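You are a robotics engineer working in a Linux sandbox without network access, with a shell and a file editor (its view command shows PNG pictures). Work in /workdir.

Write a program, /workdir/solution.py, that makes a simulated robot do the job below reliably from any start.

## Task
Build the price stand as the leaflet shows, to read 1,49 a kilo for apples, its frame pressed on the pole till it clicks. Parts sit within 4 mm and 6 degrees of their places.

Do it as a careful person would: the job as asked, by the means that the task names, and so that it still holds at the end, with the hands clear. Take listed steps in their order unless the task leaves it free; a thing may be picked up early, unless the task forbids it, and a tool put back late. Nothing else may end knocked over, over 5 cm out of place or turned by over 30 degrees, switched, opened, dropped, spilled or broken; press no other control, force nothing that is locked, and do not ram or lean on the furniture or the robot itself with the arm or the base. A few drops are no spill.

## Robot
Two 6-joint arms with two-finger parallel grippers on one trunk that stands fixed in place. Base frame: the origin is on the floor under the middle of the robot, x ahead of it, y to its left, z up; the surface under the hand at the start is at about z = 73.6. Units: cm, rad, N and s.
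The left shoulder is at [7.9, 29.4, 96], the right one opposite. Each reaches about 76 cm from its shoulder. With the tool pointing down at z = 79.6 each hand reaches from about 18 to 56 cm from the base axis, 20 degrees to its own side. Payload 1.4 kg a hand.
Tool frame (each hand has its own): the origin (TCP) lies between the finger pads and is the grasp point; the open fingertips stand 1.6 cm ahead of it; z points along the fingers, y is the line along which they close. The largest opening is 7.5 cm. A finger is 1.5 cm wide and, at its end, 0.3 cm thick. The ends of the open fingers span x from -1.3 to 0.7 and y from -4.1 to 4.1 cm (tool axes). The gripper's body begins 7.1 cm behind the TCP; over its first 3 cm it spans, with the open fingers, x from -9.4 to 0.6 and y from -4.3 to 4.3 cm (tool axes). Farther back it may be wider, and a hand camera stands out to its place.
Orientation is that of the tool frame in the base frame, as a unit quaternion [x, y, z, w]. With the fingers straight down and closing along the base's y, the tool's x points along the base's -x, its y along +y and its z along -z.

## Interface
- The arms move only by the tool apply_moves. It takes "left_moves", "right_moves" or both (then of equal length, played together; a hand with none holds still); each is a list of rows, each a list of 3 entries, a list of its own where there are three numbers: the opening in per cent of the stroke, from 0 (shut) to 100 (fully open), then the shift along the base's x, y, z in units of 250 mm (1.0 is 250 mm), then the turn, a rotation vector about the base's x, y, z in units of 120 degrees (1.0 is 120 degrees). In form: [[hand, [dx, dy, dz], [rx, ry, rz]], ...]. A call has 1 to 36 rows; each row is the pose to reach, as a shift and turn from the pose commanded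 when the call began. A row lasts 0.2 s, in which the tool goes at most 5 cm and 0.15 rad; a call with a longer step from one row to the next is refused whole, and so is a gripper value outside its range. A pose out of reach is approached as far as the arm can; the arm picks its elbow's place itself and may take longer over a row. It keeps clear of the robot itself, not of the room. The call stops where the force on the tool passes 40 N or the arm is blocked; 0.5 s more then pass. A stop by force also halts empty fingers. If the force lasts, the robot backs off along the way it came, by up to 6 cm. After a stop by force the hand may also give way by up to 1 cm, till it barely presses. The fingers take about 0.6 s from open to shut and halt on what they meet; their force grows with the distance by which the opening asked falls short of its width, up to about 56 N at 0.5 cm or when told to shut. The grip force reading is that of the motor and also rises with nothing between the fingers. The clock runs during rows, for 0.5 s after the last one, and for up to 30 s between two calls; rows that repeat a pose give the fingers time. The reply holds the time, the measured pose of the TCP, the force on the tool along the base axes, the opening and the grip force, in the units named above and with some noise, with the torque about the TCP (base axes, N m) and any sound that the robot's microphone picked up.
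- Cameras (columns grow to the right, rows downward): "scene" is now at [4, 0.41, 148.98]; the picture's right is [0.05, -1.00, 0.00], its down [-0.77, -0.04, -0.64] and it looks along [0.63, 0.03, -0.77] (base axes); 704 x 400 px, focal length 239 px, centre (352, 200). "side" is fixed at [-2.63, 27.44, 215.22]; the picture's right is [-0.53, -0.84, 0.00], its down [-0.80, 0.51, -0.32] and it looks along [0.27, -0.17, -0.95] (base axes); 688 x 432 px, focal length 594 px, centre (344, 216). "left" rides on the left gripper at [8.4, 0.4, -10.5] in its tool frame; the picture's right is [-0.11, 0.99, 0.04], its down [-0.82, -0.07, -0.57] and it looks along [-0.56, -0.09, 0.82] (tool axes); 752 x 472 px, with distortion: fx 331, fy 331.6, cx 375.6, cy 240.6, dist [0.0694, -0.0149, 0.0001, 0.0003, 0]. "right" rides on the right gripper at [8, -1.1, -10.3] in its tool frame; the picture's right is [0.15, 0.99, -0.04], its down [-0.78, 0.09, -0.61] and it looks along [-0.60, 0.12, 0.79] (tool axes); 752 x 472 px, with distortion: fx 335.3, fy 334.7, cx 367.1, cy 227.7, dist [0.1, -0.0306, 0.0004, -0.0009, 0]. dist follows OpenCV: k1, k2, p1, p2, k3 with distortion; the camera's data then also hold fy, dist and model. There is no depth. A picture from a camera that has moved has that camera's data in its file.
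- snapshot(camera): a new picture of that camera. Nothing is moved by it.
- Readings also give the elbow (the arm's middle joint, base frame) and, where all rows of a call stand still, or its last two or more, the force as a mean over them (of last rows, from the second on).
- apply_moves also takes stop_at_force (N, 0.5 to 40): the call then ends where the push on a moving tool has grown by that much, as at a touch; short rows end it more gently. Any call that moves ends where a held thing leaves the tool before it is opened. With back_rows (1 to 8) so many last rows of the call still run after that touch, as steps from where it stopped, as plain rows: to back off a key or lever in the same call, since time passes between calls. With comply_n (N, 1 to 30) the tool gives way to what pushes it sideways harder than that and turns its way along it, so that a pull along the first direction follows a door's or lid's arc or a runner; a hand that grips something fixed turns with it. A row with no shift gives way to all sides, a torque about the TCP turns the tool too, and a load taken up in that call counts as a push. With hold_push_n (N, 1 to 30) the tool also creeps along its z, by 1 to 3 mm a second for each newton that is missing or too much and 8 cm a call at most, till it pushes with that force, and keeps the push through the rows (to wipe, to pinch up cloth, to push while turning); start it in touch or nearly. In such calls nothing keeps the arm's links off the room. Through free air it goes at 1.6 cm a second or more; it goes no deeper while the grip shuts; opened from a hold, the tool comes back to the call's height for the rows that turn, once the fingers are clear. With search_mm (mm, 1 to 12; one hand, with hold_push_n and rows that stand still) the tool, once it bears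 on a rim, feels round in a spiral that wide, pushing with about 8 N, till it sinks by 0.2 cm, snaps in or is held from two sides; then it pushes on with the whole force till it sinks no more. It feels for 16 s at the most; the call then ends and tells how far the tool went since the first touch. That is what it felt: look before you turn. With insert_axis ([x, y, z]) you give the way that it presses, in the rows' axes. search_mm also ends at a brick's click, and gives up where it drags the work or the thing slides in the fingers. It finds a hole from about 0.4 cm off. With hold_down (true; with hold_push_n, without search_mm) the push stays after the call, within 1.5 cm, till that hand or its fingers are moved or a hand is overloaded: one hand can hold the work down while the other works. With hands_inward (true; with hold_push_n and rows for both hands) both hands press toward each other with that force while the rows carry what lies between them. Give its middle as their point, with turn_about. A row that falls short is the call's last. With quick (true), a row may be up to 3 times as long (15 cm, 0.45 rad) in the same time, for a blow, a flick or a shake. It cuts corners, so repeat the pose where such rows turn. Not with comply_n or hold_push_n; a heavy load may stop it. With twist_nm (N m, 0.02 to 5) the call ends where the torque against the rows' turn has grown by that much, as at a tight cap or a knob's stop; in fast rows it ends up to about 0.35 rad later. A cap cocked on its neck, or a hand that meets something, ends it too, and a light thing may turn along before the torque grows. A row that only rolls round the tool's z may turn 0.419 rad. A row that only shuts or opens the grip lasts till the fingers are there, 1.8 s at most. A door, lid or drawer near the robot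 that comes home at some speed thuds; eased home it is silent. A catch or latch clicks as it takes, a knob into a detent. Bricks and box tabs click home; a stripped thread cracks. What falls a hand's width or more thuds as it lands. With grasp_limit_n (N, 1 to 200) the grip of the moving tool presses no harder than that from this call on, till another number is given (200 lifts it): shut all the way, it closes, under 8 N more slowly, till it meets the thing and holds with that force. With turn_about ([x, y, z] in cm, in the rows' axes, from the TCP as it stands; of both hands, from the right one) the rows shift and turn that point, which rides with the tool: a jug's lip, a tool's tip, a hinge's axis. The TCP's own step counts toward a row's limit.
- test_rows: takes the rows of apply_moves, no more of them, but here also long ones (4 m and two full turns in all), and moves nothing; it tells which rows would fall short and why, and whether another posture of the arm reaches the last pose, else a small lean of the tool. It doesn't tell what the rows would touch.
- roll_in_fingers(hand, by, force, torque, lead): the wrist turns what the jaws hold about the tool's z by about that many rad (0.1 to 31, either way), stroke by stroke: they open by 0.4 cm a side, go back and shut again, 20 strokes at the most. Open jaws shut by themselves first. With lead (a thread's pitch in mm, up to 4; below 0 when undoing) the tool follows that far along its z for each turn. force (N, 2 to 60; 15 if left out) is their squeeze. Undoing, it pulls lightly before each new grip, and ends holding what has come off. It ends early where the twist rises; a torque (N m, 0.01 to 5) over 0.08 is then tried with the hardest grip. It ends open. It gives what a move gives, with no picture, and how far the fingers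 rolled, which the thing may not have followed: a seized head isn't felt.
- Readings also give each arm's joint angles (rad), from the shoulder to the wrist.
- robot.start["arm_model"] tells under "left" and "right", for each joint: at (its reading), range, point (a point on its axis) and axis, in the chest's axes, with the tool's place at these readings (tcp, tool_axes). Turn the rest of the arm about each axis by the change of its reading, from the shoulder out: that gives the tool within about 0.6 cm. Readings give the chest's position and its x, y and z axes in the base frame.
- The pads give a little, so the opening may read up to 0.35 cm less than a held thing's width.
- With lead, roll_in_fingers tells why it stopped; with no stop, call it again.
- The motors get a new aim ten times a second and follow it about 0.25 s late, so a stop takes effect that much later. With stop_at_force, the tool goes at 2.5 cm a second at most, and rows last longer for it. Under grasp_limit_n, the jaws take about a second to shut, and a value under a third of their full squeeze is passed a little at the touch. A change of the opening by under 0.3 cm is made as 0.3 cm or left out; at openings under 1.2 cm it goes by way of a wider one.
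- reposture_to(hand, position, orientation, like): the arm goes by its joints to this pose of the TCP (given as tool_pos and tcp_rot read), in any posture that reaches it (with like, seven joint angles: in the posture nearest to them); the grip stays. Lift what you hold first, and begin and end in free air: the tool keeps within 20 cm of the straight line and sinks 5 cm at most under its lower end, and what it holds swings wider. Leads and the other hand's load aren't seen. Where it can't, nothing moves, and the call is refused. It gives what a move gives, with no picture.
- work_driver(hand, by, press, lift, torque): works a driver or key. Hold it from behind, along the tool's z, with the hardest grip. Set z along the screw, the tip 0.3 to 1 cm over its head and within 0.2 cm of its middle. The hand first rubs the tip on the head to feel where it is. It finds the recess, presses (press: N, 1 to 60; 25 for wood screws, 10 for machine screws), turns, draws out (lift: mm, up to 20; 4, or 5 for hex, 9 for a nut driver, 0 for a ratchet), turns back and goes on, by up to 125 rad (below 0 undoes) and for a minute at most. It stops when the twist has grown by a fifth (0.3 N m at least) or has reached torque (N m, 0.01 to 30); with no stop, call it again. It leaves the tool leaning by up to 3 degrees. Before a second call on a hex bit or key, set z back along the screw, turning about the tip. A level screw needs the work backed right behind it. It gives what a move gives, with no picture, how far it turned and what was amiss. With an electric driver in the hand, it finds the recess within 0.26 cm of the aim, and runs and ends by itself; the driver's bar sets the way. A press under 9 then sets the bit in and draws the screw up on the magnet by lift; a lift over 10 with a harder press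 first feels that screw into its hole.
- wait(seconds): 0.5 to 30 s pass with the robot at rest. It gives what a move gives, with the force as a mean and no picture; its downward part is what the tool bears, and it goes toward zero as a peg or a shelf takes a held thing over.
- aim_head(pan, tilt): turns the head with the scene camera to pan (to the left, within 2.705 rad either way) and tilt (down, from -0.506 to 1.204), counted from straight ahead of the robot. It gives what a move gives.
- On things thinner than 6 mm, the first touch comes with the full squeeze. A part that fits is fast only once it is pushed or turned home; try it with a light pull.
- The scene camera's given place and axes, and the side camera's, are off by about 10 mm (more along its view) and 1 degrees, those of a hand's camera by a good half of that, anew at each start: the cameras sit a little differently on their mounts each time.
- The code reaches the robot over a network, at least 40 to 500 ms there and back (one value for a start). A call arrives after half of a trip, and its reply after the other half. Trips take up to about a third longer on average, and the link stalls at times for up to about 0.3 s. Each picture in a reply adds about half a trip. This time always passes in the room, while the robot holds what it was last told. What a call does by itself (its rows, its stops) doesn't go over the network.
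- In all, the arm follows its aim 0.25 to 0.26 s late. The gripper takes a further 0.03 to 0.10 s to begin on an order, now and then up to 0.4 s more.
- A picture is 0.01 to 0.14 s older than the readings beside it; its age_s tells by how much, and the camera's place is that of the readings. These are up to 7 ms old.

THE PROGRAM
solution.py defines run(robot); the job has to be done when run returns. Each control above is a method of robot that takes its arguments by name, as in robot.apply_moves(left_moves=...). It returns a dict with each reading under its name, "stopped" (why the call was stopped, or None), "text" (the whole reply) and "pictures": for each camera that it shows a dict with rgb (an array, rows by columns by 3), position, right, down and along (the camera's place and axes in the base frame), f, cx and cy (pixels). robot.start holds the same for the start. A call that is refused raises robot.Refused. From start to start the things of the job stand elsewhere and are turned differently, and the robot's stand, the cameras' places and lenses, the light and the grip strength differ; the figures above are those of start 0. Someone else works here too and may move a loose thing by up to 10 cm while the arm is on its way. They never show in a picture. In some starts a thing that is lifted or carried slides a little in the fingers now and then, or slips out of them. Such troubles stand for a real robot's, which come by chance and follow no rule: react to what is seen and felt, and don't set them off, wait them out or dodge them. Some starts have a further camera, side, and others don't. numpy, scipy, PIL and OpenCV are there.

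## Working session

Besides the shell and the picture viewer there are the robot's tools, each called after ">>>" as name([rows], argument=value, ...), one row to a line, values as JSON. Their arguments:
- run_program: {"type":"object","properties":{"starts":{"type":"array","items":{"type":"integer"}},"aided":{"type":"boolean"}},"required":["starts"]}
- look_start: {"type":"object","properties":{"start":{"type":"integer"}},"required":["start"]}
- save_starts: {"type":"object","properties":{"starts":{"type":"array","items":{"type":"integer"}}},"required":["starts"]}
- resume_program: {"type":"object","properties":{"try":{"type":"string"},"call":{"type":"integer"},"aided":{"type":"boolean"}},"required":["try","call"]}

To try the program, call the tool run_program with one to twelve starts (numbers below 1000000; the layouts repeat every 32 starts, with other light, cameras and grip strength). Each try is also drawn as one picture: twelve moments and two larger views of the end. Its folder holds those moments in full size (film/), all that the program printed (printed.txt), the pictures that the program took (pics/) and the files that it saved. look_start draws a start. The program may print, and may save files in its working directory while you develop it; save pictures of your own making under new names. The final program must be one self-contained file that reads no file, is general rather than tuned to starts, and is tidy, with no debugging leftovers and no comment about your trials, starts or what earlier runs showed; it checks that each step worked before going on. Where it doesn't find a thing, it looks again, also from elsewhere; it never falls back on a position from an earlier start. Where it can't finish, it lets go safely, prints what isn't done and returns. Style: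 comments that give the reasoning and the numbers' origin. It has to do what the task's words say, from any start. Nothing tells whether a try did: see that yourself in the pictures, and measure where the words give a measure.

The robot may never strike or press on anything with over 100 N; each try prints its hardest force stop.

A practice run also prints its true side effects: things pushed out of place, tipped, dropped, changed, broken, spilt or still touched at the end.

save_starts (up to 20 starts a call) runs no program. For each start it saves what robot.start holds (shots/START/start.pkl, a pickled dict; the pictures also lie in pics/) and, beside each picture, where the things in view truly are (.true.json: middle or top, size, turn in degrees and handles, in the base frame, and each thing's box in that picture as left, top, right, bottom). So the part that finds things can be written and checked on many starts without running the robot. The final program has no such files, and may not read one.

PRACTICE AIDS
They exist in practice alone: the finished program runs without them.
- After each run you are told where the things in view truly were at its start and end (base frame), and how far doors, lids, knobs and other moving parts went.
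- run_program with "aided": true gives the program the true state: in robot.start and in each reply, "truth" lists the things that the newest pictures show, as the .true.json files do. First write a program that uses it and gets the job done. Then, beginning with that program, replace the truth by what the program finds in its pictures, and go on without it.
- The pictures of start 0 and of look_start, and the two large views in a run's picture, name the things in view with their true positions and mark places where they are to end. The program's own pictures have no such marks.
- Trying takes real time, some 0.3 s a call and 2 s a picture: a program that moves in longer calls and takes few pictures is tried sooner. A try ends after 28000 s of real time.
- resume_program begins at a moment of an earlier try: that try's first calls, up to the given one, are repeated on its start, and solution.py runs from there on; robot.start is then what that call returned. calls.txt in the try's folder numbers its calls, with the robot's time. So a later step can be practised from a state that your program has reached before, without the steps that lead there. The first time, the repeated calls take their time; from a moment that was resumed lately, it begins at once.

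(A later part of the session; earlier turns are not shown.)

```bash
cd /workdir; wc -l src/*.py dev/*.py; cat src/a_geom.py src/b_arm.py
```

```text
   114 src/a_geom.py
   272 src/b_arm.py
   363 src/c_vision.py
   234 src/d_world.py
   204 src/e_rig.py
   149 src/f_survey.py
   180 src/g_hands.py
   121 src/h_job.py
    15 dev/an_joint.py
    15 dev/an_probe.py
    22 dev/armshape.py
    35 dev/base0.py
    77 dev/base1.py
    22 dev/bias.py
    50 dev/bundle.py
     7 dev/crop.py
     6 dev/ed.py
    15 dev/feas.py
    14 dev/feas2.py
    16 dev/fing0.py
    14 dev/fing1.py
    44 dev/fing2.py
    39 dev/geo.py
    42 dev/geo_board.py
    17 dev/geo_foot.py
    44 dev/geo_frame.py
   105 dev/harness.py
    22 dev/kin.py
     9 dev/ks.py
    15 dev/lib.py
    12 dev/mont.py
     7 dev/quiet.py
    27 dev/replay.py
     9 dev/showdata.py
    20 dev/stiff.py
    16 dev/sv0.py
     7 dev/top.py
     9 dev/truthworld.py
     8 dev/x_1.py
    20 dev/x_2.py
    15 dev/x_3.py
    13 dev/x_4.py
     8 dev/x_5.py
    10 dev/x_6.py
    21 dev/x_7.py
    21 dev/x_8.py
     9 dev/x_data.py
    22 dev/x_probe.py
  2536 total
import contextlib
import itertools

import cv2
import numpy as np
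from scipy.spatial import ConvexHull
from scipy.spatial.transform import Rotation

# ------------------------------------------------------------------ geometry
# Lengths are in cm, angles in rad, and a pose is a 4 x 4 matrix. Most helpers
# take whole stacks of them, since the planners try many at once.

rad = np.radians
norm = np.linalg.norm
UP = np.array([0.0, 0.0, 1.0])


def vec(*x):
    return np.array(x, float)


def unit(v):
    return np.asarray(v, float) / np.maximum(norm(v, axis=-1, keepdims=True), 1e-12)


def wrap(a, period=2 * np.pi):
    return (a + period / 2) % period - period / 2


def pose(R=np.eye(3), p=(0, 0, 0)):
    M = np.zeros(np.broadcast_shapes(np.shape(R)[:-2], np.shape(p)[:-1]) + (4, 4))
    M[..., :3, :3], M[..., :3, 3], M[..., 3, 3] = R, p, 1
    return M


def shift(x, y, z):
    return pose(p=np.stack(np.broadcast_arrays(x, y, z), axis=-1))


def spin(axis, angle):
    c, s, i, j = np.cos(angle), np.sin(angle), (axis + 1) % 3, (axis + 2) % 3
    M = np.tile(np.eye(4), np.shape(angle) + (1, 1))
    M[..., i, i], M[..., j, j], M[..., j, i], M[..., i, j] = c, c, s, -s
    return M


def rx(angle):
    return spin(0, angle)


def ry(angle):
    return spin(1, angle)


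def rz(angle):
    return spin(2, angle)


def turn(v, about=(0, 0, 0)):
    """The turn by a rotation vector about a point."""
    R = cv2.Rodrigues(np.asarray(v, float))[0]
    return pose(R, about - R @ about)


def inv(M):
    R = np.swapaxes(M[..., :3, :3], -1, -2)
    return pose(R, -(R @ M[..., :3, 3:])[..., 0])


def apply(M, points):
    """Points carried by a pose; a stack of poses gives a stack of point lists."""
    moved = np.asarray(points, float) @ np.swapaxes(M[..., :3, :3], -1, -2)
    return moved + (M[..., None, :3, 3] if M.ndim > 2 else M[:3, 3])


def twist(M):
    """Shift and rotation vector of a pose as six numbers."""
    return np.concatenate([M[..., :3, 3], Rotation.from_matrix(M[..., :3, :3]).as_rotvec()], axis=-1)


def untwist(x):
    return pose(turn(x[3:])[:3, :3], x[:3])


def apart(A, B):
    """Distance and angle between two poses."""
    x = twist(inv(A) @ B)
    return norm(x[..., :3], axis=-1), norm(x[..., 3:], axis=-1)


def straight(A, B, step=1.0):
    """Poses on the straight way from A to B, about `step` apart, without A."""
    distance, angle = apart(A, B)
    n = int(max(distance, 25 * angle) / step) + 1
    return np.array([A @ untwist(twist(inv(A) @ B) * k / n) for k in range(1, n + 1)])


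def yaw_of(M):
    return np.arctan2(M[..., 1, 0], M[..., 0, 0])


def grid(*axes):
    """Every combination of the values, as one array for each axis."""
    return [a.ravel().astype(float) for a in np.meshgrid(*axes, indexing="ij")]


def adjoint(M):
    """Carries a small shift and turn from M's axes into those of its parent."""
    A = np.zeros((6, 6))
    A[:3, :3] = A[3:, 3:] = M[:3, :3]
    A[:3, 3:] = np.cross(M[:3, 3], M[:3, :3].T).T
    return A


# ------------------------------------------------------------------ the arms
# Link lengths and joint ranges are those of robot.start["arm_model"], counted
# from the upright arm: base turn, shoulder, elbow, wrist pitch, yaw and roll.

SHOULDER = {"left": vec(6, 30, 96), "right": vec(6, -30, 96)}
UPPER, FORE, CRANK = 26.4, np.hypot(6, 24.5), np.arctan2(6, 24.5)
WRIST, TCP = 7.4, vec(4.4, 0, 16.63)
LOWEST = vec(-2.0, -1.536, CRANK + 0.1, -1.536, -1.536, -2.059)
HIGHEST = vec(2.0, 2.059, 3.054, 1.536, 1.536, 2.059)
STROKE = 7.5
DOWN = ry(np.pi)
# Each joint is a spring with dry friction: it rests about LAG short of its aim,
# and cannot step less than STICK. SPRING is its stiffness in N cm per rad.
LAG = vec(0.01, 0.031, 0.021, 0.025, 0.021, 0.016)
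STICK = 0.004
SPRING = vec(8000, 8000, 8000, 1000, 1000, 1000)
# The readings are the motors'. By the cameras, a link trails its motor by FLEX of
# the motor's own lag, and by PLAY where gravity doesn't take the backlash up.
FLEX, PLAY = 0.07, vec(0.0025, 0, 0, 0.001, 0.0015, 0.0015)


class Trouble(Exception):
    """A step did not work; the text tells why."""


def links(side, q):
    """Poses of upper arm, forearm, wrist link and tool."""
    a, b, c, d, e, f = np.moveaxis(q, -1, 0)
    upper = shift(*SHOULDER[side]) @ rz(a) @ shift(2, 0, 0) @ ry(b)
    fore = upper @ shift(0, 0, UPPER) @ ry(c)
    wrist = fore @ shift(-6, 0, 24.5) @ ry(d)
    return upper, fore, wrist, wrist @ shift(0, 0, WRIST) @ rx(e) @ rz(f) @ shift(*TCP)


def forward(side, q):
    return links(side, q)[3]


def inverse(side, M):
    """Joint angles for a tool pose, and their slack: how far they stay from the
    joints' ends and from the stretched arm, in cm of the tool's way."""
    x, y, z = np.moveaxis(M[..., :3, 3] - M[..., :3, :3] @ TCP - SHOULDER[side], -1, 0)
    a = np.arctan2(y, x)
    N = rz(-a) @ M
    pitch = np.arctan2(N[..., 0, 2], N[..., 2, 2]) % (2 * np.pi)
    out, up = np.hypot(x, y) - 2 - WRIST * np.sin(pitch), z - WRIST * np.cos(pitch)
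    bend = np.arccos(np.clip((out ** 2 + up ** 2 - UPPER ** 2 - FORE ** 2) / (2 * UPPER * FORE), -1, 1))
    b = np.arctan2(out, up) - np.arctan2(FORE * np.sin(bend), UPPER + FORE * np.cos(bend))
    q = np.stack([a, b, bend + CRANK, pitch - b - bend - CRANK, -np.arcsin(np.clip(N[..., 1, 2], -1, 1)),
                  np.arctan2(N[..., 1, 0], N[..., 1, 1])], axis=-1)
    room = 20 * (np.minimum(q - LOWEST, HIGHEST - q) - LAG)
    room[..., 2] = np.minimum(UPPER + FORE - 0.15 - np.hypot(out, up), 20 * (HIGHEST[2] - q[..., 2]))
    return q, room.min(-1)


def friction(q):
    """The shoulder's friction grows with the arm's leverage on it."""
    return vec(1, 0.65 + 0.63 * max(np.sin(q[1]), -0.2), 1, 1, 1, 1)


def finger_corners(width):
    """One finger as two convex pieces, measured in the hand camera's pictures:
    x, thickness behind the pad and z in the tool's axes."""
    waist = [[0.76, 0, -1.4], [0.76, 0.62, -1.4], [-2.9, 0, -1.4], [-2.9, 0.4, -1.4]]
    tip = [[x, y, 1.57] for x in (-0.55, 0.55) for y in (0, 0.28)] + [[-1.8, 0, 0.15], [-1.8, 0.3, 0.15]]
    root = [[0.92, 2.1, -5.1], [0.8, 2.4, -7], [0.8, 0, -7], [-6.6, 0, -7], [-6.6, 1.5, -7]]
    return [np.array(piece + waist) + [0, width / 2, 0] for piece in (tip, root)]


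# Balls (x, y, z, radius) that cover the links, sized from the head camera's
# pictures with up to 1 cm to spare. A finger's y counts from its pad.
LINK_BALLS = [[[0, 0, 13, 5], [0, 0, 20, 5.5]],
              [[-2, 0, 0, 7.5], [-6, 0, 7, 5.5], [-6, 0, 13, 5], [-6, 0, 19, 5]],
              [[0, 0, 0, 5.5], [0, 0, WRIST, 5], [-4.3, 0, WRIST, 5.2]]]
BODY_BALLS = [[-4.4, 0, -13, 4.5]] + [[x, y, -9.6, 3.2] for x in (-1.8, -7) for y in (-2, 2)]
FINGER_BALLS = [[0.3, 0.1, 1.35, 0.27], [-0.35, 0.1, 1.35, 0.27], [0.3, 0.15, 0.5, 0.35], [-1.1, 0.1, 0.5, 0.35],
                [0.3, 0.25, -0.6, 0.4], [-0.9, 0.2, -0.6, 0.4], [-2, 0.2, -0.6, 0.4],
                [0.3, 0.45, -2, 0.55], [-1.2, 0.4, -2, 0.55], [-2.7, 0.4, -2, 0.55],
                [0, 0.8, -3.6, 0.85], [-1.7, 0.7, -3.6, 0.85], [-3.5, 0.6, -3.6, 0.85],
                [-0.4, 1.3, -5.7, 1.3], [-2.8, 1.2, -5.7, 1.3], [-5, 1.1, -5.7, 1.3],
                [-0.8, 1.2, -8, 1.7], [-4.2, 1.2, -8, 1.7], [-7.5, 1.2, -8, 1.7]]


def placed(M, balls):
    balls = np.asarray(balls, float)
    centres = apply(M, balls[:, :3])
    return np.concatenate([centres, np.broadcast_to(balls[:, 3:], centres.shape[:-1] + (1,))], axis=-1)


class Arm:
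    """One arm: what it was told, where it reads to be and where it truly is."""

    def __init__(self, robot, side):
        self.robot, self.side = robot, side
        self.aim, self.opening = self.motors(robot.start), STROKE
        self.read(robot.start)
        self.lag = np.array([-LAG, LAG])    # for moving down and up; learned as it goes
        self.mount = inv(forward(side, self.q)) @ camera_pose(robot.start["pictures"][side])
        self.error = np.eye(4)              # the true tool in the axes of the read one
        self.checked = None                 # the read pose at which the error was last seen
        self.held, self.in_hand = None, None    # a part's name, and its pose in the tool's axes
        self.grasp = None                   # the tool's planned pose in that part's axes
        self.load = 0                       # that part's weight, N
        self.other = None                   # the other arm
        self.heard = ""                     # the sounds during its moves since the last grasp

    def motors(self, reply):
        R = Rotation.from_quat(reply[self.side + "_tcp_rot"]).as_matrix()
        return inverse(self.side, pose(R, reply[self.side + "_tool_pos"]))[0]

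    def read(self, reply):
        lead = self.aim - self.motors(reply)
        self.q = self.aim - (1 + FLEX) * lead - PLAY * np.clip(1.5 * lead / LAG, -1, 1)
        self.width = reply[self.side + "_width"]

    @property
    def tool(self):
        return forward(self.side, self.q) @ self.error

    @property
    def camera(self):
        return self.tool @ self.mount

    @property
    def doubt(self):
        """How much of the readings' error may be new since it was last seen."""
        if self.checked is None:
            return 1.0
        distance, angle = apart(self.checked, forward(self.side, self.q))
        return min(0.2 + distance / 25 + angle / 0.8, 1.0)

    def squared(self):
        """The held part's pose in the tool, put flat between the pads."""
        off = inv(self.in_hand @ self.grasp)
        return inv(self.grasp @ shift(off[0, 3], 0, off[2, 3]) @ ry(np.arctan2(off[0, 2], off[2, 2])))

    def joints(self, tool):
        return inverse(self.side, tool @ inv(self.error))

    def hand(self, tool, width, load=()):
        """The hand's balls at a tool pose, with those of a load in the tool's axes."""
        lens = apply(self.mount, [0, 0, -0.8])
        parts = [placed(tool, [*BODY_BALLS, [*lens, 2.6], [*(lens + [0, 0, -10]) / 2, 1.5], *load])]
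        parts += [placed(tool @ shift(0, s * width / 2, 0), np.array(FINGER_BALLS) * [1, s, 1, 1]) for s in (1, -1)]
        return np.concatenate(parts, axis=-2)

    def balls(self, q, width, load=()):
        """Nine balls for the links, seven for the hand's body, then the rest."""
        *arm, tool = links(self.side, q)
        parts = [placed(M, balls) for M, balls in zip(arm, LINK_BALLS)]
        return np.concatenate(parts + [self.hand(tool @ self.error, width, load)], axis=-2)

    def send(self, aims):
        """Plays joint aims as rows, split where they would be too long."""
        aims = np.clip(aims, LOWEST + 0.003, HIGHEST - 0.003)
        while len(aims):
            rows = [self.aim]
            for aim in aims:
                distance, angle = apart(forward(self.side, rows[-1]), forward(self.side, aim))
                rows += list(np.linspace(rows[-1], aim, int(max(distance / 4.2, angle / 0.13)) + 2)[1:])
            start, goals = forward(self.side, self.aim), forward(self.side, np.array(rows[1:37]))
            shifts, turns = (goals - start)[:, :3, 3] / 25, twist(goals @ inv(start))[:, 3:] / rad(120)
            moves = [[100 * self.opening / STROKE, s.tolist(), t.tolist()] for s, t in zip(shifts, turns)]
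            reply = self.robot.apply_moves(**{self.side + "_moves": moves})
            self.aim, aims = rows[:37][-1], rows[37:]
            self.heard += str(reply.get("heard", ""))
            self.read(reply)
            if reply["stopped"] or "out of reach" in reply["text"]:
                short = reply["stopped"] or np.abs(self.aim - self.q).max() > 0.2
                self.reset(reply)
                self.other.reset(reply)
                if short:
                    raise Trouble(f"the {self.side} arm was stopped ({reply['stopped'] or 'out of reach'})")

    def reset(self, reply):
        """A stop, or a row that falls short, changes the poses from which both
        arms' rows count. So the present pose is commanded outright."""
        self.aim = np.clip(self.motors(reply), LOWEST + 0.01, HIGHEST - 0.01)
        M = forward(self.side, self.aim)
        with contextlib.suppress(self.robot.Refused):
            reply = self.robot.reposture_to(hand=self.side, position=M[:3, 3].tolist(), like=reply[self.side + "_joint angles"],
                                            orientation=Rotation.from_matrix(M[:3, :3]).as_quat().tolist())
        self.read(reply)

    def bend(self, q, force):
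        """How far the aims must lead for the tool to push upward with that force."""
        levers = (forward(self.side, q + 1e-4 * np.eye(6)) - forward(self.side, q))[:, 2, 3] / 1e-4
        return (1 + FLEX) * force * levers / SPRING

    def follow(self, path, free=True):
        """Takes the joints along a path. Each aim leads by its joint's lag, and a
        joint with next to nothing to do is left stuck. A move through free air
        shows the lags anew."""
        aims, at, way = [], self.q.copy(), np.zeros(6, int)
        lag = self.lag * friction(at)
        lead = np.clip(self.aim - at - self.bend(at, self.load), *(0.7 * lag + 0.3 * lag[::-1]))
        for q in path:
            moves = np.abs(q - at) > 0.75 * STICK
            rising = (q > at).astype(int)
            extra = 0.2 * (2 * rising - 1) * np.abs(self.bend(q, self.load))    # a load adds friction
            lead = np.where(moves, self.lag[rising, range(6)] * friction(q) + extra, lead)
            if not aims:    # take up the slack first, so that all joints start together
                aims.append(at + 0.8 * lead + self.bend(at, self.load))
            at, way = np.where(moves, q, at), np.where(moves, 2 * rising - 1, way)
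            aims.append(at + lead + self.bend(q, self.load))
        self.send(aims + aims[-1:])
        if free and not self.load:
            for j in np.flatnonzero(way):
                self.lag[int(way[j] > 0), j] += 0.5 * np.clip(at[j] - self.q[j], -0.015, 0.015)
            self.lag = np.clip(self.lag, [-1.8 * LAG, 0.3 * LAG], [-0.3 * LAG, 1.8 * LAG])

    def press(self, force):
        """Pushes straight down with that force and lets up again."""
        bend, lag = self.bend(self.q, -force), self.lag * friction(self.q)
        lead = np.where(np.abs(bend) > STICK, lag[(bend > 0).astype(int), range(6)], lag.mean(0))
        self.send([self.q + lead + share * bend for share in (0, 0.25, 0.5, 0.75, 1, 1, 1, 1, 0.5)]
                  + [self.q + lag.mean(0)] * 2)

    def travel(self, corners):
        """Goes straight in joint space from corner to corner, easing in and out."""
        path = []
        for a, b in zip([self.q] + corners, corners):
            poses = forward(self.side, np.linspace(a, b, 9))
            distance, angle = apart(poses[:-1], poses[1:])
            n = int(np.maximum(distance / 2.5, angle / 0.09).sum()) + 2
            path += [a + (b - a) * (1 - np.cos(np.pi * k / n)) / 2 for k in range(1, n + 1)]
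        self.follow(path)

    def trace(self, corners, step, free=False):
        """Moves the true tool along straight lines from pose to pose."""
        path, slack = self.joints(np.concatenate([straight(a, b, step) for a, b in zip([self.tool] + corners, corners)]))
        if slack[-1] < -0.8:
            raise Trouble(f"the {self.side} hand can't reach that far")
        self.follow(path, free)

    def line(self, tool, step=1.0):
        """A straight move through free air."""
        self.trace([tool], step, free=True)

    def settle(self, tool, tolerance, at=np.eye(4)):
        """Brings the tool within a tolerance: three lengths and three angles, of
        the pose `at` that rides on it. Stuck joints stay put exactly, so each try
        moves only the set of joints that promises the least miss, counting 2 mrad
        of scatter for every joint that moves."""
        for _ in range(5):
            back = inv(self.tool @ at)
            miss = twist(back @ tool @ at) / tolerance
            if norm(miss) < 1:
                return
            J = (twist(back @ forward(self.side, self.q + 1e-4 * np.eye(6)) @ self.error @ at) / tolerance).T / 1e-4
            options = [(miss @ miss, np.zeros(6))]
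            for chosen in map(np.array, itertools.product((False, True), repeat=6)):
                step = np.zeros(6)
                step[chosen] = np.linalg.lstsq(J[:, chosen], miss, rcond=None)[0]
                inside = (self.q + step > LOWEST + LAG) & (self.q + step < HIGHEST - LAG)
                if np.all((np.abs(step) > STICK)[chosen]) and np.all(inside[chosen]):
                    options.append((np.sum((J @ step - miss) ** 2) + np.sum((0.002 * J[:, chosen]) ** 2), step))
            step = min(options, key=lambda option: option[0])[1]
            if not step.any():
                return
            self.follow([self.q + step])

    def grip(self, opening):
        self.opening = float(np.clip(opening, 0, STROKE))
        self.follow([self.q])


def camera_pose(picture):
    U, _, V = np.linalg.svd(np.stack([picture[k] for k in ("right", "down", "along")], axis=1))
    return pose(U @ V, picture["position"])
```

```bash
cd /workdir; cat src/c_vision.py
```

```text
# ------------------------------------------------------------- edge fitting

class Shape:
    """A rigid thing made of boxes (x0, x1, y0, y1, z0, z1, rounding), with
    points along the edges that the boxes really form together."""

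    def __init__(self, boxes, scale=1.0, step=0.4):
        boxes = np.array(boxes, float) * scale
        self.lo, self.hi = boxes[:, 0:6:2], boxes[:, 1:6:2]
        eye, found = np.eye(3), []
        for k, (lo, hi) in enumerate(zip(self.lo, self.hi)):
            for a in range(3):
                b, c = (a + 1) % 3, (a + 2) % 3
                length = hi[a] - lo[a]
                # Long edges are sampled thinly, so that short ones count too.
                n = int(np.ceil(min(length / step, 2.2 * np.sqrt(length / step))))
                for sb, sc in ((-1, -1), (-1, 1), (1, -1), (1, 1)):
                    u = np.tile((1 + sb * eye[b] + sc * eye[c]) / 2, (n, 1))
                    u[:, a] = (np.arange(n) + 0.5) / n
                    found.append(np.c_[np.full(n, k), u,
                                       np.tile(np.r_[eye[a], sb * eye[b], sc * eye[c]], (n, 1))])
        found = np.vstack(found)
        k, u = found[:, 0].astype(int), found[:, 1:4]
        points = self.lo[k] + u * (self.hi[k] - self.lo[k])
        n1, n2 = found[:, 7:10], found[:, 10:13]
        # An outer edge has solid in one of the four quadrants round it only.
        keep = ~np.any([self.holds(points + 0.02 * (i * n1 + j * n2))
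                        for i, j in ((1, 1), (1, -1), (-1, 1))], axis=0)
        self.box, self.u = k[keep], u[keep]
        self.points, self.tangents = points[keep], found[keep, 4:7]
        self.n1, self.n2, self.round = n1[keep], n2[keep], boxes[k[keep], 6]
        self.middle = (self.lo.min(0) + self.hi.max(0)) / 2

    def holds(self, points):
        p = points[:, None]
        return np.any(np.all((p > self.lo) & (p < self.hi), axis=2), axis=1)

    def hides(self, eye, points, margin=0.0):
        """Which of the points lie behind the boxes, seen from the eye."""
        ray = points - eye
        ray = np.where(np.abs(ray) < 1e-9, 1e-9, ray)[:, None]
        a, b = (self.lo - margin - eye) / ray, (self.hi + margin - eye) / ray
        enter, leave = np.minimum(a, b).max(2), np.maximum(a, b).min(2)
        return np.any((enter < leave) & (enter < 1) & (leave > 0), axis=1)

    def edges(self, eye):
        """Visible edge points, their tangents, weights and numbers. An outline
        lies where the line of sight grazes the rounding; a crease between two
        visible faces is fainter and counts less."""
        sight = eye - self.points
        sight /= norm(sight, axis=1)[:, None]
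        f1, f2 = np.sum(sight * self.n1, 1), np.sum(sight * self.n2, 1)
        outline = (f1 > 0) != (f2 > 0)
        both = self.n1 + self.n2
        out = np.abs(f2)[:, None] * self.n1 + np.abs(f1)[:, None] * self.n2
        out = np.where(outline[:, None], out, both)
        out /= np.maximum(norm(out, axis=1), 1e-9)[:, None]
        points = self.points + self.round[:, None] * (out - both)
        i = np.flatnonzero(outline | (np.minimum(f1, f2) > 0.12))
        i = i[~self.hides(eye, self.points[i] + 0.01 * both[i])]
        weight = np.where(outline[i], 1.0, np.where(self.round[i] > 0.1, 0.1, 0.5))
        return points[i], self.tangents[i], weight, i


class Outline:
    """Polylines in space that are always in plain view."""

    def __init__(self, lines, step=0.15):
        parts = []
        for line in lines:
            for a, b in zip(line, line[1:]):
                n = int(np.clip(norm(b - a) / step, 2, 14))
                t = (np.arange(n)[:, None] + 1) / (n + 1)
                parts.append(np.c_[a + t * (b - a), np.tile(unit(b - a), (n, 1))])
        self.points, self.tangents = np.hsplit(np.vstack(parts), 2)
        self.middle = self.points.mean(0)

    def hides(self, eye, points, margin=0.0):
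        return np.zeros(len(points), bool)

    def edges(self, eye):
        return self.points, self.tangents, np.ones(len(self.points)), np.arange(len(self.points))


class Solid:
    """The convex hull of some corners; it only hides things."""

    def __init__(self, corners):
        self.planes = ConvexHull(corners).equations

    def hides(self, eye, points, margin=0.0):
        outside, closing = self.planes @ np.r_[eye, 1] - margin, (eye - points) @ self.planes[:, :3].T
        t = outside / np.where(np.abs(closing) < 1e-9, 1e-9, closing)
        return np.where(closing > -1e-9, t, 0).max(1).clip(0) < np.where(closing > -1e-9, 1, t).min(1).clip(None, 1)


class Balls:
    """Balls (x, y, z, radius); they only hide things."""

    def __init__(self, balls):
        self.balls = np.asarray(balls, float)

    def hides(self, eye, points, margin=0.0):
        ray, to = points - eye, self.balls[:, :3] - eye
        t = np.clip(ray @ to.T / np.sum(ray ** 2, axis=1)[:, None], 0, 1)
        return np.any(norm(t[..., None] * ray[:, None] - to, axis=2) < self.balls[:, 3] + margin, axis=1)


class View:
    """A picture freed of distortion, with its gradients."""

    def __init__(self, picture):
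        self.focal = vec(picture["f"], picture.get("fy", picture["f"]))
        self.centre = vec(picture["cx"], picture["cy"])
        self.rgb = np.ascontiguousarray(picture["rgb"])
        self.height, self.width = self.rgb.shape[:2]
        self.free = np.zeros((self.height, self.width), np.uint8)
        self.free[3:-3, 3:-3] = 1
        if "dist" in picture:
            K = np.eye(3)
            K[[0, 1], [0, 1]], K[:2, 2] = self.focal, self.centre
            maps = cv2.initUndistortRectifyMap(K, np.asarray(picture["dist"], float), None, K,
                                               (self.width, self.height), cv2.CV_32FC1)
            self.rgb = cv2.remap(self.rgb, *maps, cv2.INTER_CUBIC, borderMode=cv2.BORDER_REPLICATE)
            self.free = cv2.remap(self.free, *maps, cv2.INTER_NEAREST)
        # Gradients are taken relative to the local brightness, so that edges on
        # dark parts count, whatever the exposure.
        image = cv2.GaussianBlur(self.rgb.astype(np.float32), (0, 0), 0.6)
        level = cv2.GaussianBlur(image.mean(2), (0, 0), 5)[..., None] + 0.25 * image.mean()
        self.gx = cv2.Sobel(image, cv2.CV_32F, 1, 0) / (8 * level)
        self.gy = cv2.Sobel(image, cv2.CV_32F, 0, 1) / (8 * level)
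        self.maps = {}

    def project(self, points):
        """Pixels of points given in the camera's axes."""
        return points[..., :2] / np.maximum(points[..., 2:], 0.5) * self.focal + self.centre

    def rays(self, pixels):
        flat = (np.asarray(pixels, float) - self.centre) / self.focal
        return np.concatenate([flat, np.ones_like(flat[..., :1])], axis=-1)

    def usable(self, pixels):
        x = np.clip(np.round(pixels[..., 0]), 0, self.width - 1).astype(int)
        y = np.clip(np.round(pixels[..., 1]), 0, self.height - 1).astype(int)
        return self.free[y, x] > 0

    def sample(self, image, pixels):
        pixels = pixels.astype(np.float32)
        return cv2.remap(image, pixels[..., 0], pixels[..., 1], cv2.INTER_LINEAR)

    def profile(self, pixels, normals, reach):
        """Edge strength along each normal, in half pixels out to the reach."""
        steps = np.arange(-2 * reach - 1, 2 * reach + 2) / 2
        along = np.c_[-normals[:, 1], normals[:, 0]]
        line = pixels[:, None] + steps[None, :, None] * normals[:, None]
        gx, gy = (sum(self.sample(g, line + k * along[:, None]) for k in (-1.5, 0, 1.5)) / 3
                  for g in (self.gx, self.gy))
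        nx, ny = normals[:, 0, None, None], normals[:, 1, None, None]
        across, askew = norm(gx * nx + gy * ny, axis=2), norm(gy * nx - gx * ny, axis=2)
        return steps, np.maximum(across - askew, 0) * self.usable(line)

    def edge_maps(self, spread):
        """For 12 directions, how well an edge within `spread` px matches."""
        if spread not in self.maps:
            gx, gy = (cv2.GaussianBlur(g, (0, 0), 0.8) for g in (self.gx, self.gy))
            xx, xy, yy = (gx * gx).sum(2), (gx * gy).sum(2), (gy * gy).sum(2)
            size, angle = np.sqrt(xx + yy), np.arctan2(2 * xy, xx - yy) / 2
            good = size ** 2 / (size ** 2 + (2 * EDGE) ** 2) * self.free
            maps = []
            for k in range(12):
                m = good * np.exp(-(wrap(angle - k * np.pi / 12, np.pi) / 0.25) ** 2)
                m = cv2.dilate(m.astype(np.float32), np.ones((spread | 1, spread | 1), np.uint8))
                m = cv2.GaussianBlur(m, (0, 0), spread / 2)
                maps.append(np.where(self.free > 0, m, 0.2).astype(np.float32))
            self.maps[spread] = np.stack(maps)
        return self.maps[spread]


EDGE = 0.025    # relative gradient of a faint but real edge; grain stays under half of it


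class Fit:
    """Least squares over the poses of cameras and things. Edges seen in the
    pictures and soft ties between poses (what the readings say) pull on them."""

    def __init__(self):
        self.poses = {"base": np.eye(4)}
        self.views, self.bodies, self.ties, self.blocks = {}, {}, [], []
        self.found = {}

    def add_view(self, name, view, M):
        self.views[name], self.poses[name] = view, M

    def add_body(self, name, shape, M, on=None, views=None):
        """A thing to look for. With `on` it rides rigidly on that other pose."""
        self.bodies[name] = (shape, on or name, inv(self.poses[on]) @ M if on else np.eye(4), views)
        if not on:
            self.poses[name] = M

    def add_block(self, shape, M, margin, on="base", views=None):
        """A thing that only hides others."""
        self.blocks.append((shape, on, inv(self.poses[on]) @ M, margin, views))

    def tie(self, a, b, sigma, relative=None, at=None):
        """Holds b near its pose relative to a: sigma is three lengths and three
        angles, in b's axes or in those of the pose `at` that rides on b."""
        relative = inv(self.poses[a]) @ self.poses[b] if relative is None else relative
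        weight = np.diag(1 / np.asarray(sigma, float))
        self.ties.append((a, b, inv(relative), weight if at is None else weight @ adjoint(inv(at))))

    def place(self, name):
        if name in self.bodies:
            return self.poses[self.bodies[name][1]] @ self.bodies[name][2]
        return self.poses[name]

    def visible(self, v, name, M=None):
        """Edge points of a body in a view: in its carrier's and the camera's
        axes, pixels, normals, weights and numbers."""
        view, camera = self.views[v], self.poses[v]
        shape, _, offset, _ = self.bodies[name]
        M = self.place(name) if M is None else M
        points, tangents, weight, index = shape.edges(apply(inv(M), camera[:3, 3]))
        seen = inv(camera) @ M
        local = apply(seen, points)
        pixels = view.project(local)
        step = view.project(local + 0.05 * tangents @ seen[:3, :3].T) - pixels
        length = norm(step, axis=1)
        # An edge that points almost at the camera has no direction in the picture.
        keep = view.usable(pixels) & (local[:, 2] > 2) & (length * local[:, 2] > 0.0125 * view.focal[0])
        others = [(b[0], self.place(n), 0.04) for n, b in self.bodies.items()
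                  if n != name and (b[3] is None or v in b[3])]
        others += [(b[0], self.poses[b[1]] @ b[2], b[3]) for b in self.blocks if b[4] is None or v in b[4]]
        for other, at, margin in others:
            i = np.flatnonzero(keep)
            into = inv(at)
            keep[i] = ~other.hides(apply(into, camera[:3, 3]), apply(into @ M, points[i]), margin)
        normals = np.c_[-step[:, 1], step[:, 0]] / np.maximum(length, 1e-9)[:, None]
        return [x[keep] for x in (apply(offset, points), local, pixels, normals, weight, index)]

    def rate(self, name, poses, spread=3):
        """How well a body's edges match at each of many poses that show it from
        much the same side as its present one."""
        shape, _, offset, views = self.bodies[name]
        hits, total = np.zeros(len(poses)), 8
        for v in views or self.views:
            view = self.views[v]
            points, _, _, _, weight, index = self.visible(v, name)
            every = len(points) // 120 + 1
            points, weight, index = apply(inv(offset), points[::every]), weight[::every], index[::every]
            seen = inv(self.poses[v]) @ poses
            pixels = view.project(apply(seen, points))
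            step = view.project(apply(seen, points + 0.05 * shape.tangents[index])) - pixels
            k = np.round(np.arctan2(step[..., 0], -step[..., 1]) * 12 / np.pi).astype(int) % 12
            x, y = np.moveaxis(np.clip(pixels + 0.5, 0, [view.width - 1, view.height - 1]).astype(int), -1, 0)
            hits, total = hits + view.edge_maps(spread)[k, y, x] @ weight, total + weight.sum()
        return hits / total

    def match(self, reach):
        """Pairs each visible edge point with the likeliest edge on its normal."""
        self.found = {}
        for v, view in self.views.items():
            for name, (_, _, _, views) in self.bodies.items():
                if views is not None and v not in views:
                    continue
                points, _, pixels, normals, weight, index = self.visible(v, name)
                if not len(points):
                    continue
                steps, s = view.profile(pixels, normals, reach)
                peak = (s[:, 1:-1] >= s[:, :-2]) & (s[:, 1:-1] > s[:, 2:]) & (s[:, 1:-1] > 0.4 * EDGE)
                good = s[:, 1:-1] / (s[:, 1:-1] + 2 * EDGE)
                k = np.argmax(peak * good * np.exp(-(steps[1:-1] / reach) ** 2), axis=1)
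                i = np.arange(len(k))
                a, b, c = s[i, k], s[i, k + 1], s[i, k + 2]
                offset = steps[k + 1] + np.clip((a - c) / np.minimum(a - 2 * b + c, -1e-9), -1, 1) / 4
                strength = peak[i, k] * b ** 2 / (b ** 2 + EDGE ** 2)
                self.found[v, name] = dict(points=points, normals=normals, weight=weight, index=index,
                                           target=pixels + offset[:, None] * normals,
                                           strength=strength, miss=-offset)

    def solve(self, reaches=(6, 4, 3, 2, 2)):
        names = [n for n in self.poses if n != "base"]
        slot = {n: slice(6 * i, 6 * i + 6) for i, n in enumerate(names)}
        for reach in reaches:
            self.match(reach)
            for soft in (reach / 2, reach / 3, reach / 4):
                H, g = 1e-6 * np.eye(6 * len(names)), np.zeros(6 * len(names))
                for residual, jacobians in self.terms(soft):
                    jacobians = [(slot[n], J) for n, J in jacobians if n in slot]
                    for i, Ji in jacobians:
                        g[i] += Ji.T @ residual
                        for j, Jj in jacobians:
                            H[i, j] += Ji.T @ Jj
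                step = -np.linalg.solve(H, g)
                for n in names:
                    self.poses[n] = self.poses[n] @ untwist(step[slot[n]])
        return self

    def terms(self, soft):
        for a, b, back, weight in self.ties:
            relative = inv(self.poses[a]) @ self.poses[b]
            yield weight @ twist(back @ relative), [(b, weight), (a, -weight @ adjoint(inv(relative)))]
        for (v, name), m in self.found.items():
            view, carrier = self.views[v], self.bodies[name][1]
            seen = inv(self.poses[v]) @ self.poses[carrier]
            local = apply(seen, m["points"])
            m["miss"] = np.sum((view.project(local) - m["target"]) * m["normals"], axis=1)
            # Neighbouring points err alike, so each counts as if 1 px uncertain.
            w = np.sqrt(m["weight"] * m["strength"]) / (1 + (m["miss"] / (1.5 * soft)) ** 2)
            z = np.maximum(local[:, 2:], 0.5)
            d = m["normals"] * view.focal / z
            d = np.c_[d, -np.sum(d * local[:, :2], axis=1) / z[:, 0]] * w[:, None]
            e = d @ seen[:3, :3]
            yield w * m["miss"], [(v, -np.c_[d, np.cross(local, d)]),
                                  (carrier, np.c_[e, np.cross(m["points"], e)])]

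    def quality(self, name=None, view=None):
        """Share of the visible edge points that have an edge within about a
        pixel, and their weighted number."""
        ms = [m for (v, n), m in self.found.items() if name in (None, n) and view in (None, v)]
        total = sum(m["weight"].sum() for m in ms)
        hits = sum(np.sum(m["weight"] * m["strength"] * np.exp(-m["miss"] ** 2)) for m in ms)
        return hits / max(total, 8), total


def search(fit, v, names, doubt, rng, best):
    """Coarse search for the camera's true pose. It is swung at random round what
    it sees, each such try is slid across the picture, and the slide becomes a turn."""
    view, camera, hits = fit.views[v], fit.poses[v], []
    seen = [fit.visible(v, n) for n in names]
    local, normals, weight = (np.concatenate([s[k] for s in seen]) for k in (1, 3, 4))
    if len(local) < 8:
        return []
    every, reach = len(local) // 150 + 1, int(10 + 40 * doubt)
    local, normals, weight = local[::every], normals[::every], weight[::every]
    k = np.round(np.arctan2(normals[:, 1], normals[:, 0]) * 12 / np.pi).astype(int) % 12
    maps, slides, middle = view.edge_maps(5), np.arange(-reach, reach + 1, 2), local.mean(0)
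    for size in np.linspace(0, 1.3, int(20 + 80 * doubt)) ** 0.5:
        x = size * doubt * rng.normal(size=4)
        change = shift(*0.7 * x[3] * unit(middle)) @ turn(0.04 * x[:3], middle)
        pixels = view.project(apply(inv(change), local))
        # A turn of the camera moves the picture's rim farther than its middle.
        gain = 1 + view.rays(pixels)[:, :2] ** 2
        x = np.clip(pixels[:, :1] + gain[:, :1] * slides + 0.5, 0, view.width - 1).astype(int)
        y = np.clip(pixels[:, 1:] + gain[:, 1:] * slides + 0.5, 0, view.height - 1).astype(int)
        score = np.tensordot(weight / weight.sum(), maps[k[:, None, None], y[:, :, None], x[:, None, :]], 1)
        score -= 0.05 * (slides[:, None] ** 2 + slides ** 2) / reach ** 2
        i, j = np.unravel_index(score.argmax(), score.shape)
        hits.append((score[i, j], camera @ change @ turn([slides[i] / view.focal[1], -slides[j] / view.focal[0], 0])))
    return [M for _, M in sorted(hits, key=lambda hit: -hit[0])[:best]]


def best_of(fit, starts, reaches=(6, 4, 3, 2), names=(None,)):
    """Solves the fit from several sets of first guesses and keeps the best."""
    origin, results = dict(fit.poses), []
    for guess in starts or [{}]:
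        fit.poses = {**origin, **guess}
        fit.solve(reaches)
        strain = sum(r @ r for (r, _), _ in zip(fit.terms(1), fit.ties))
        results.append((np.mean([fit.quality(n)[0] for n in names]) - 0.003 * strain, dict(fit.poses)))
    fit.poses = max(results, key=lambda r: r[0])[1]
    return fit.solve((2, 2))
```

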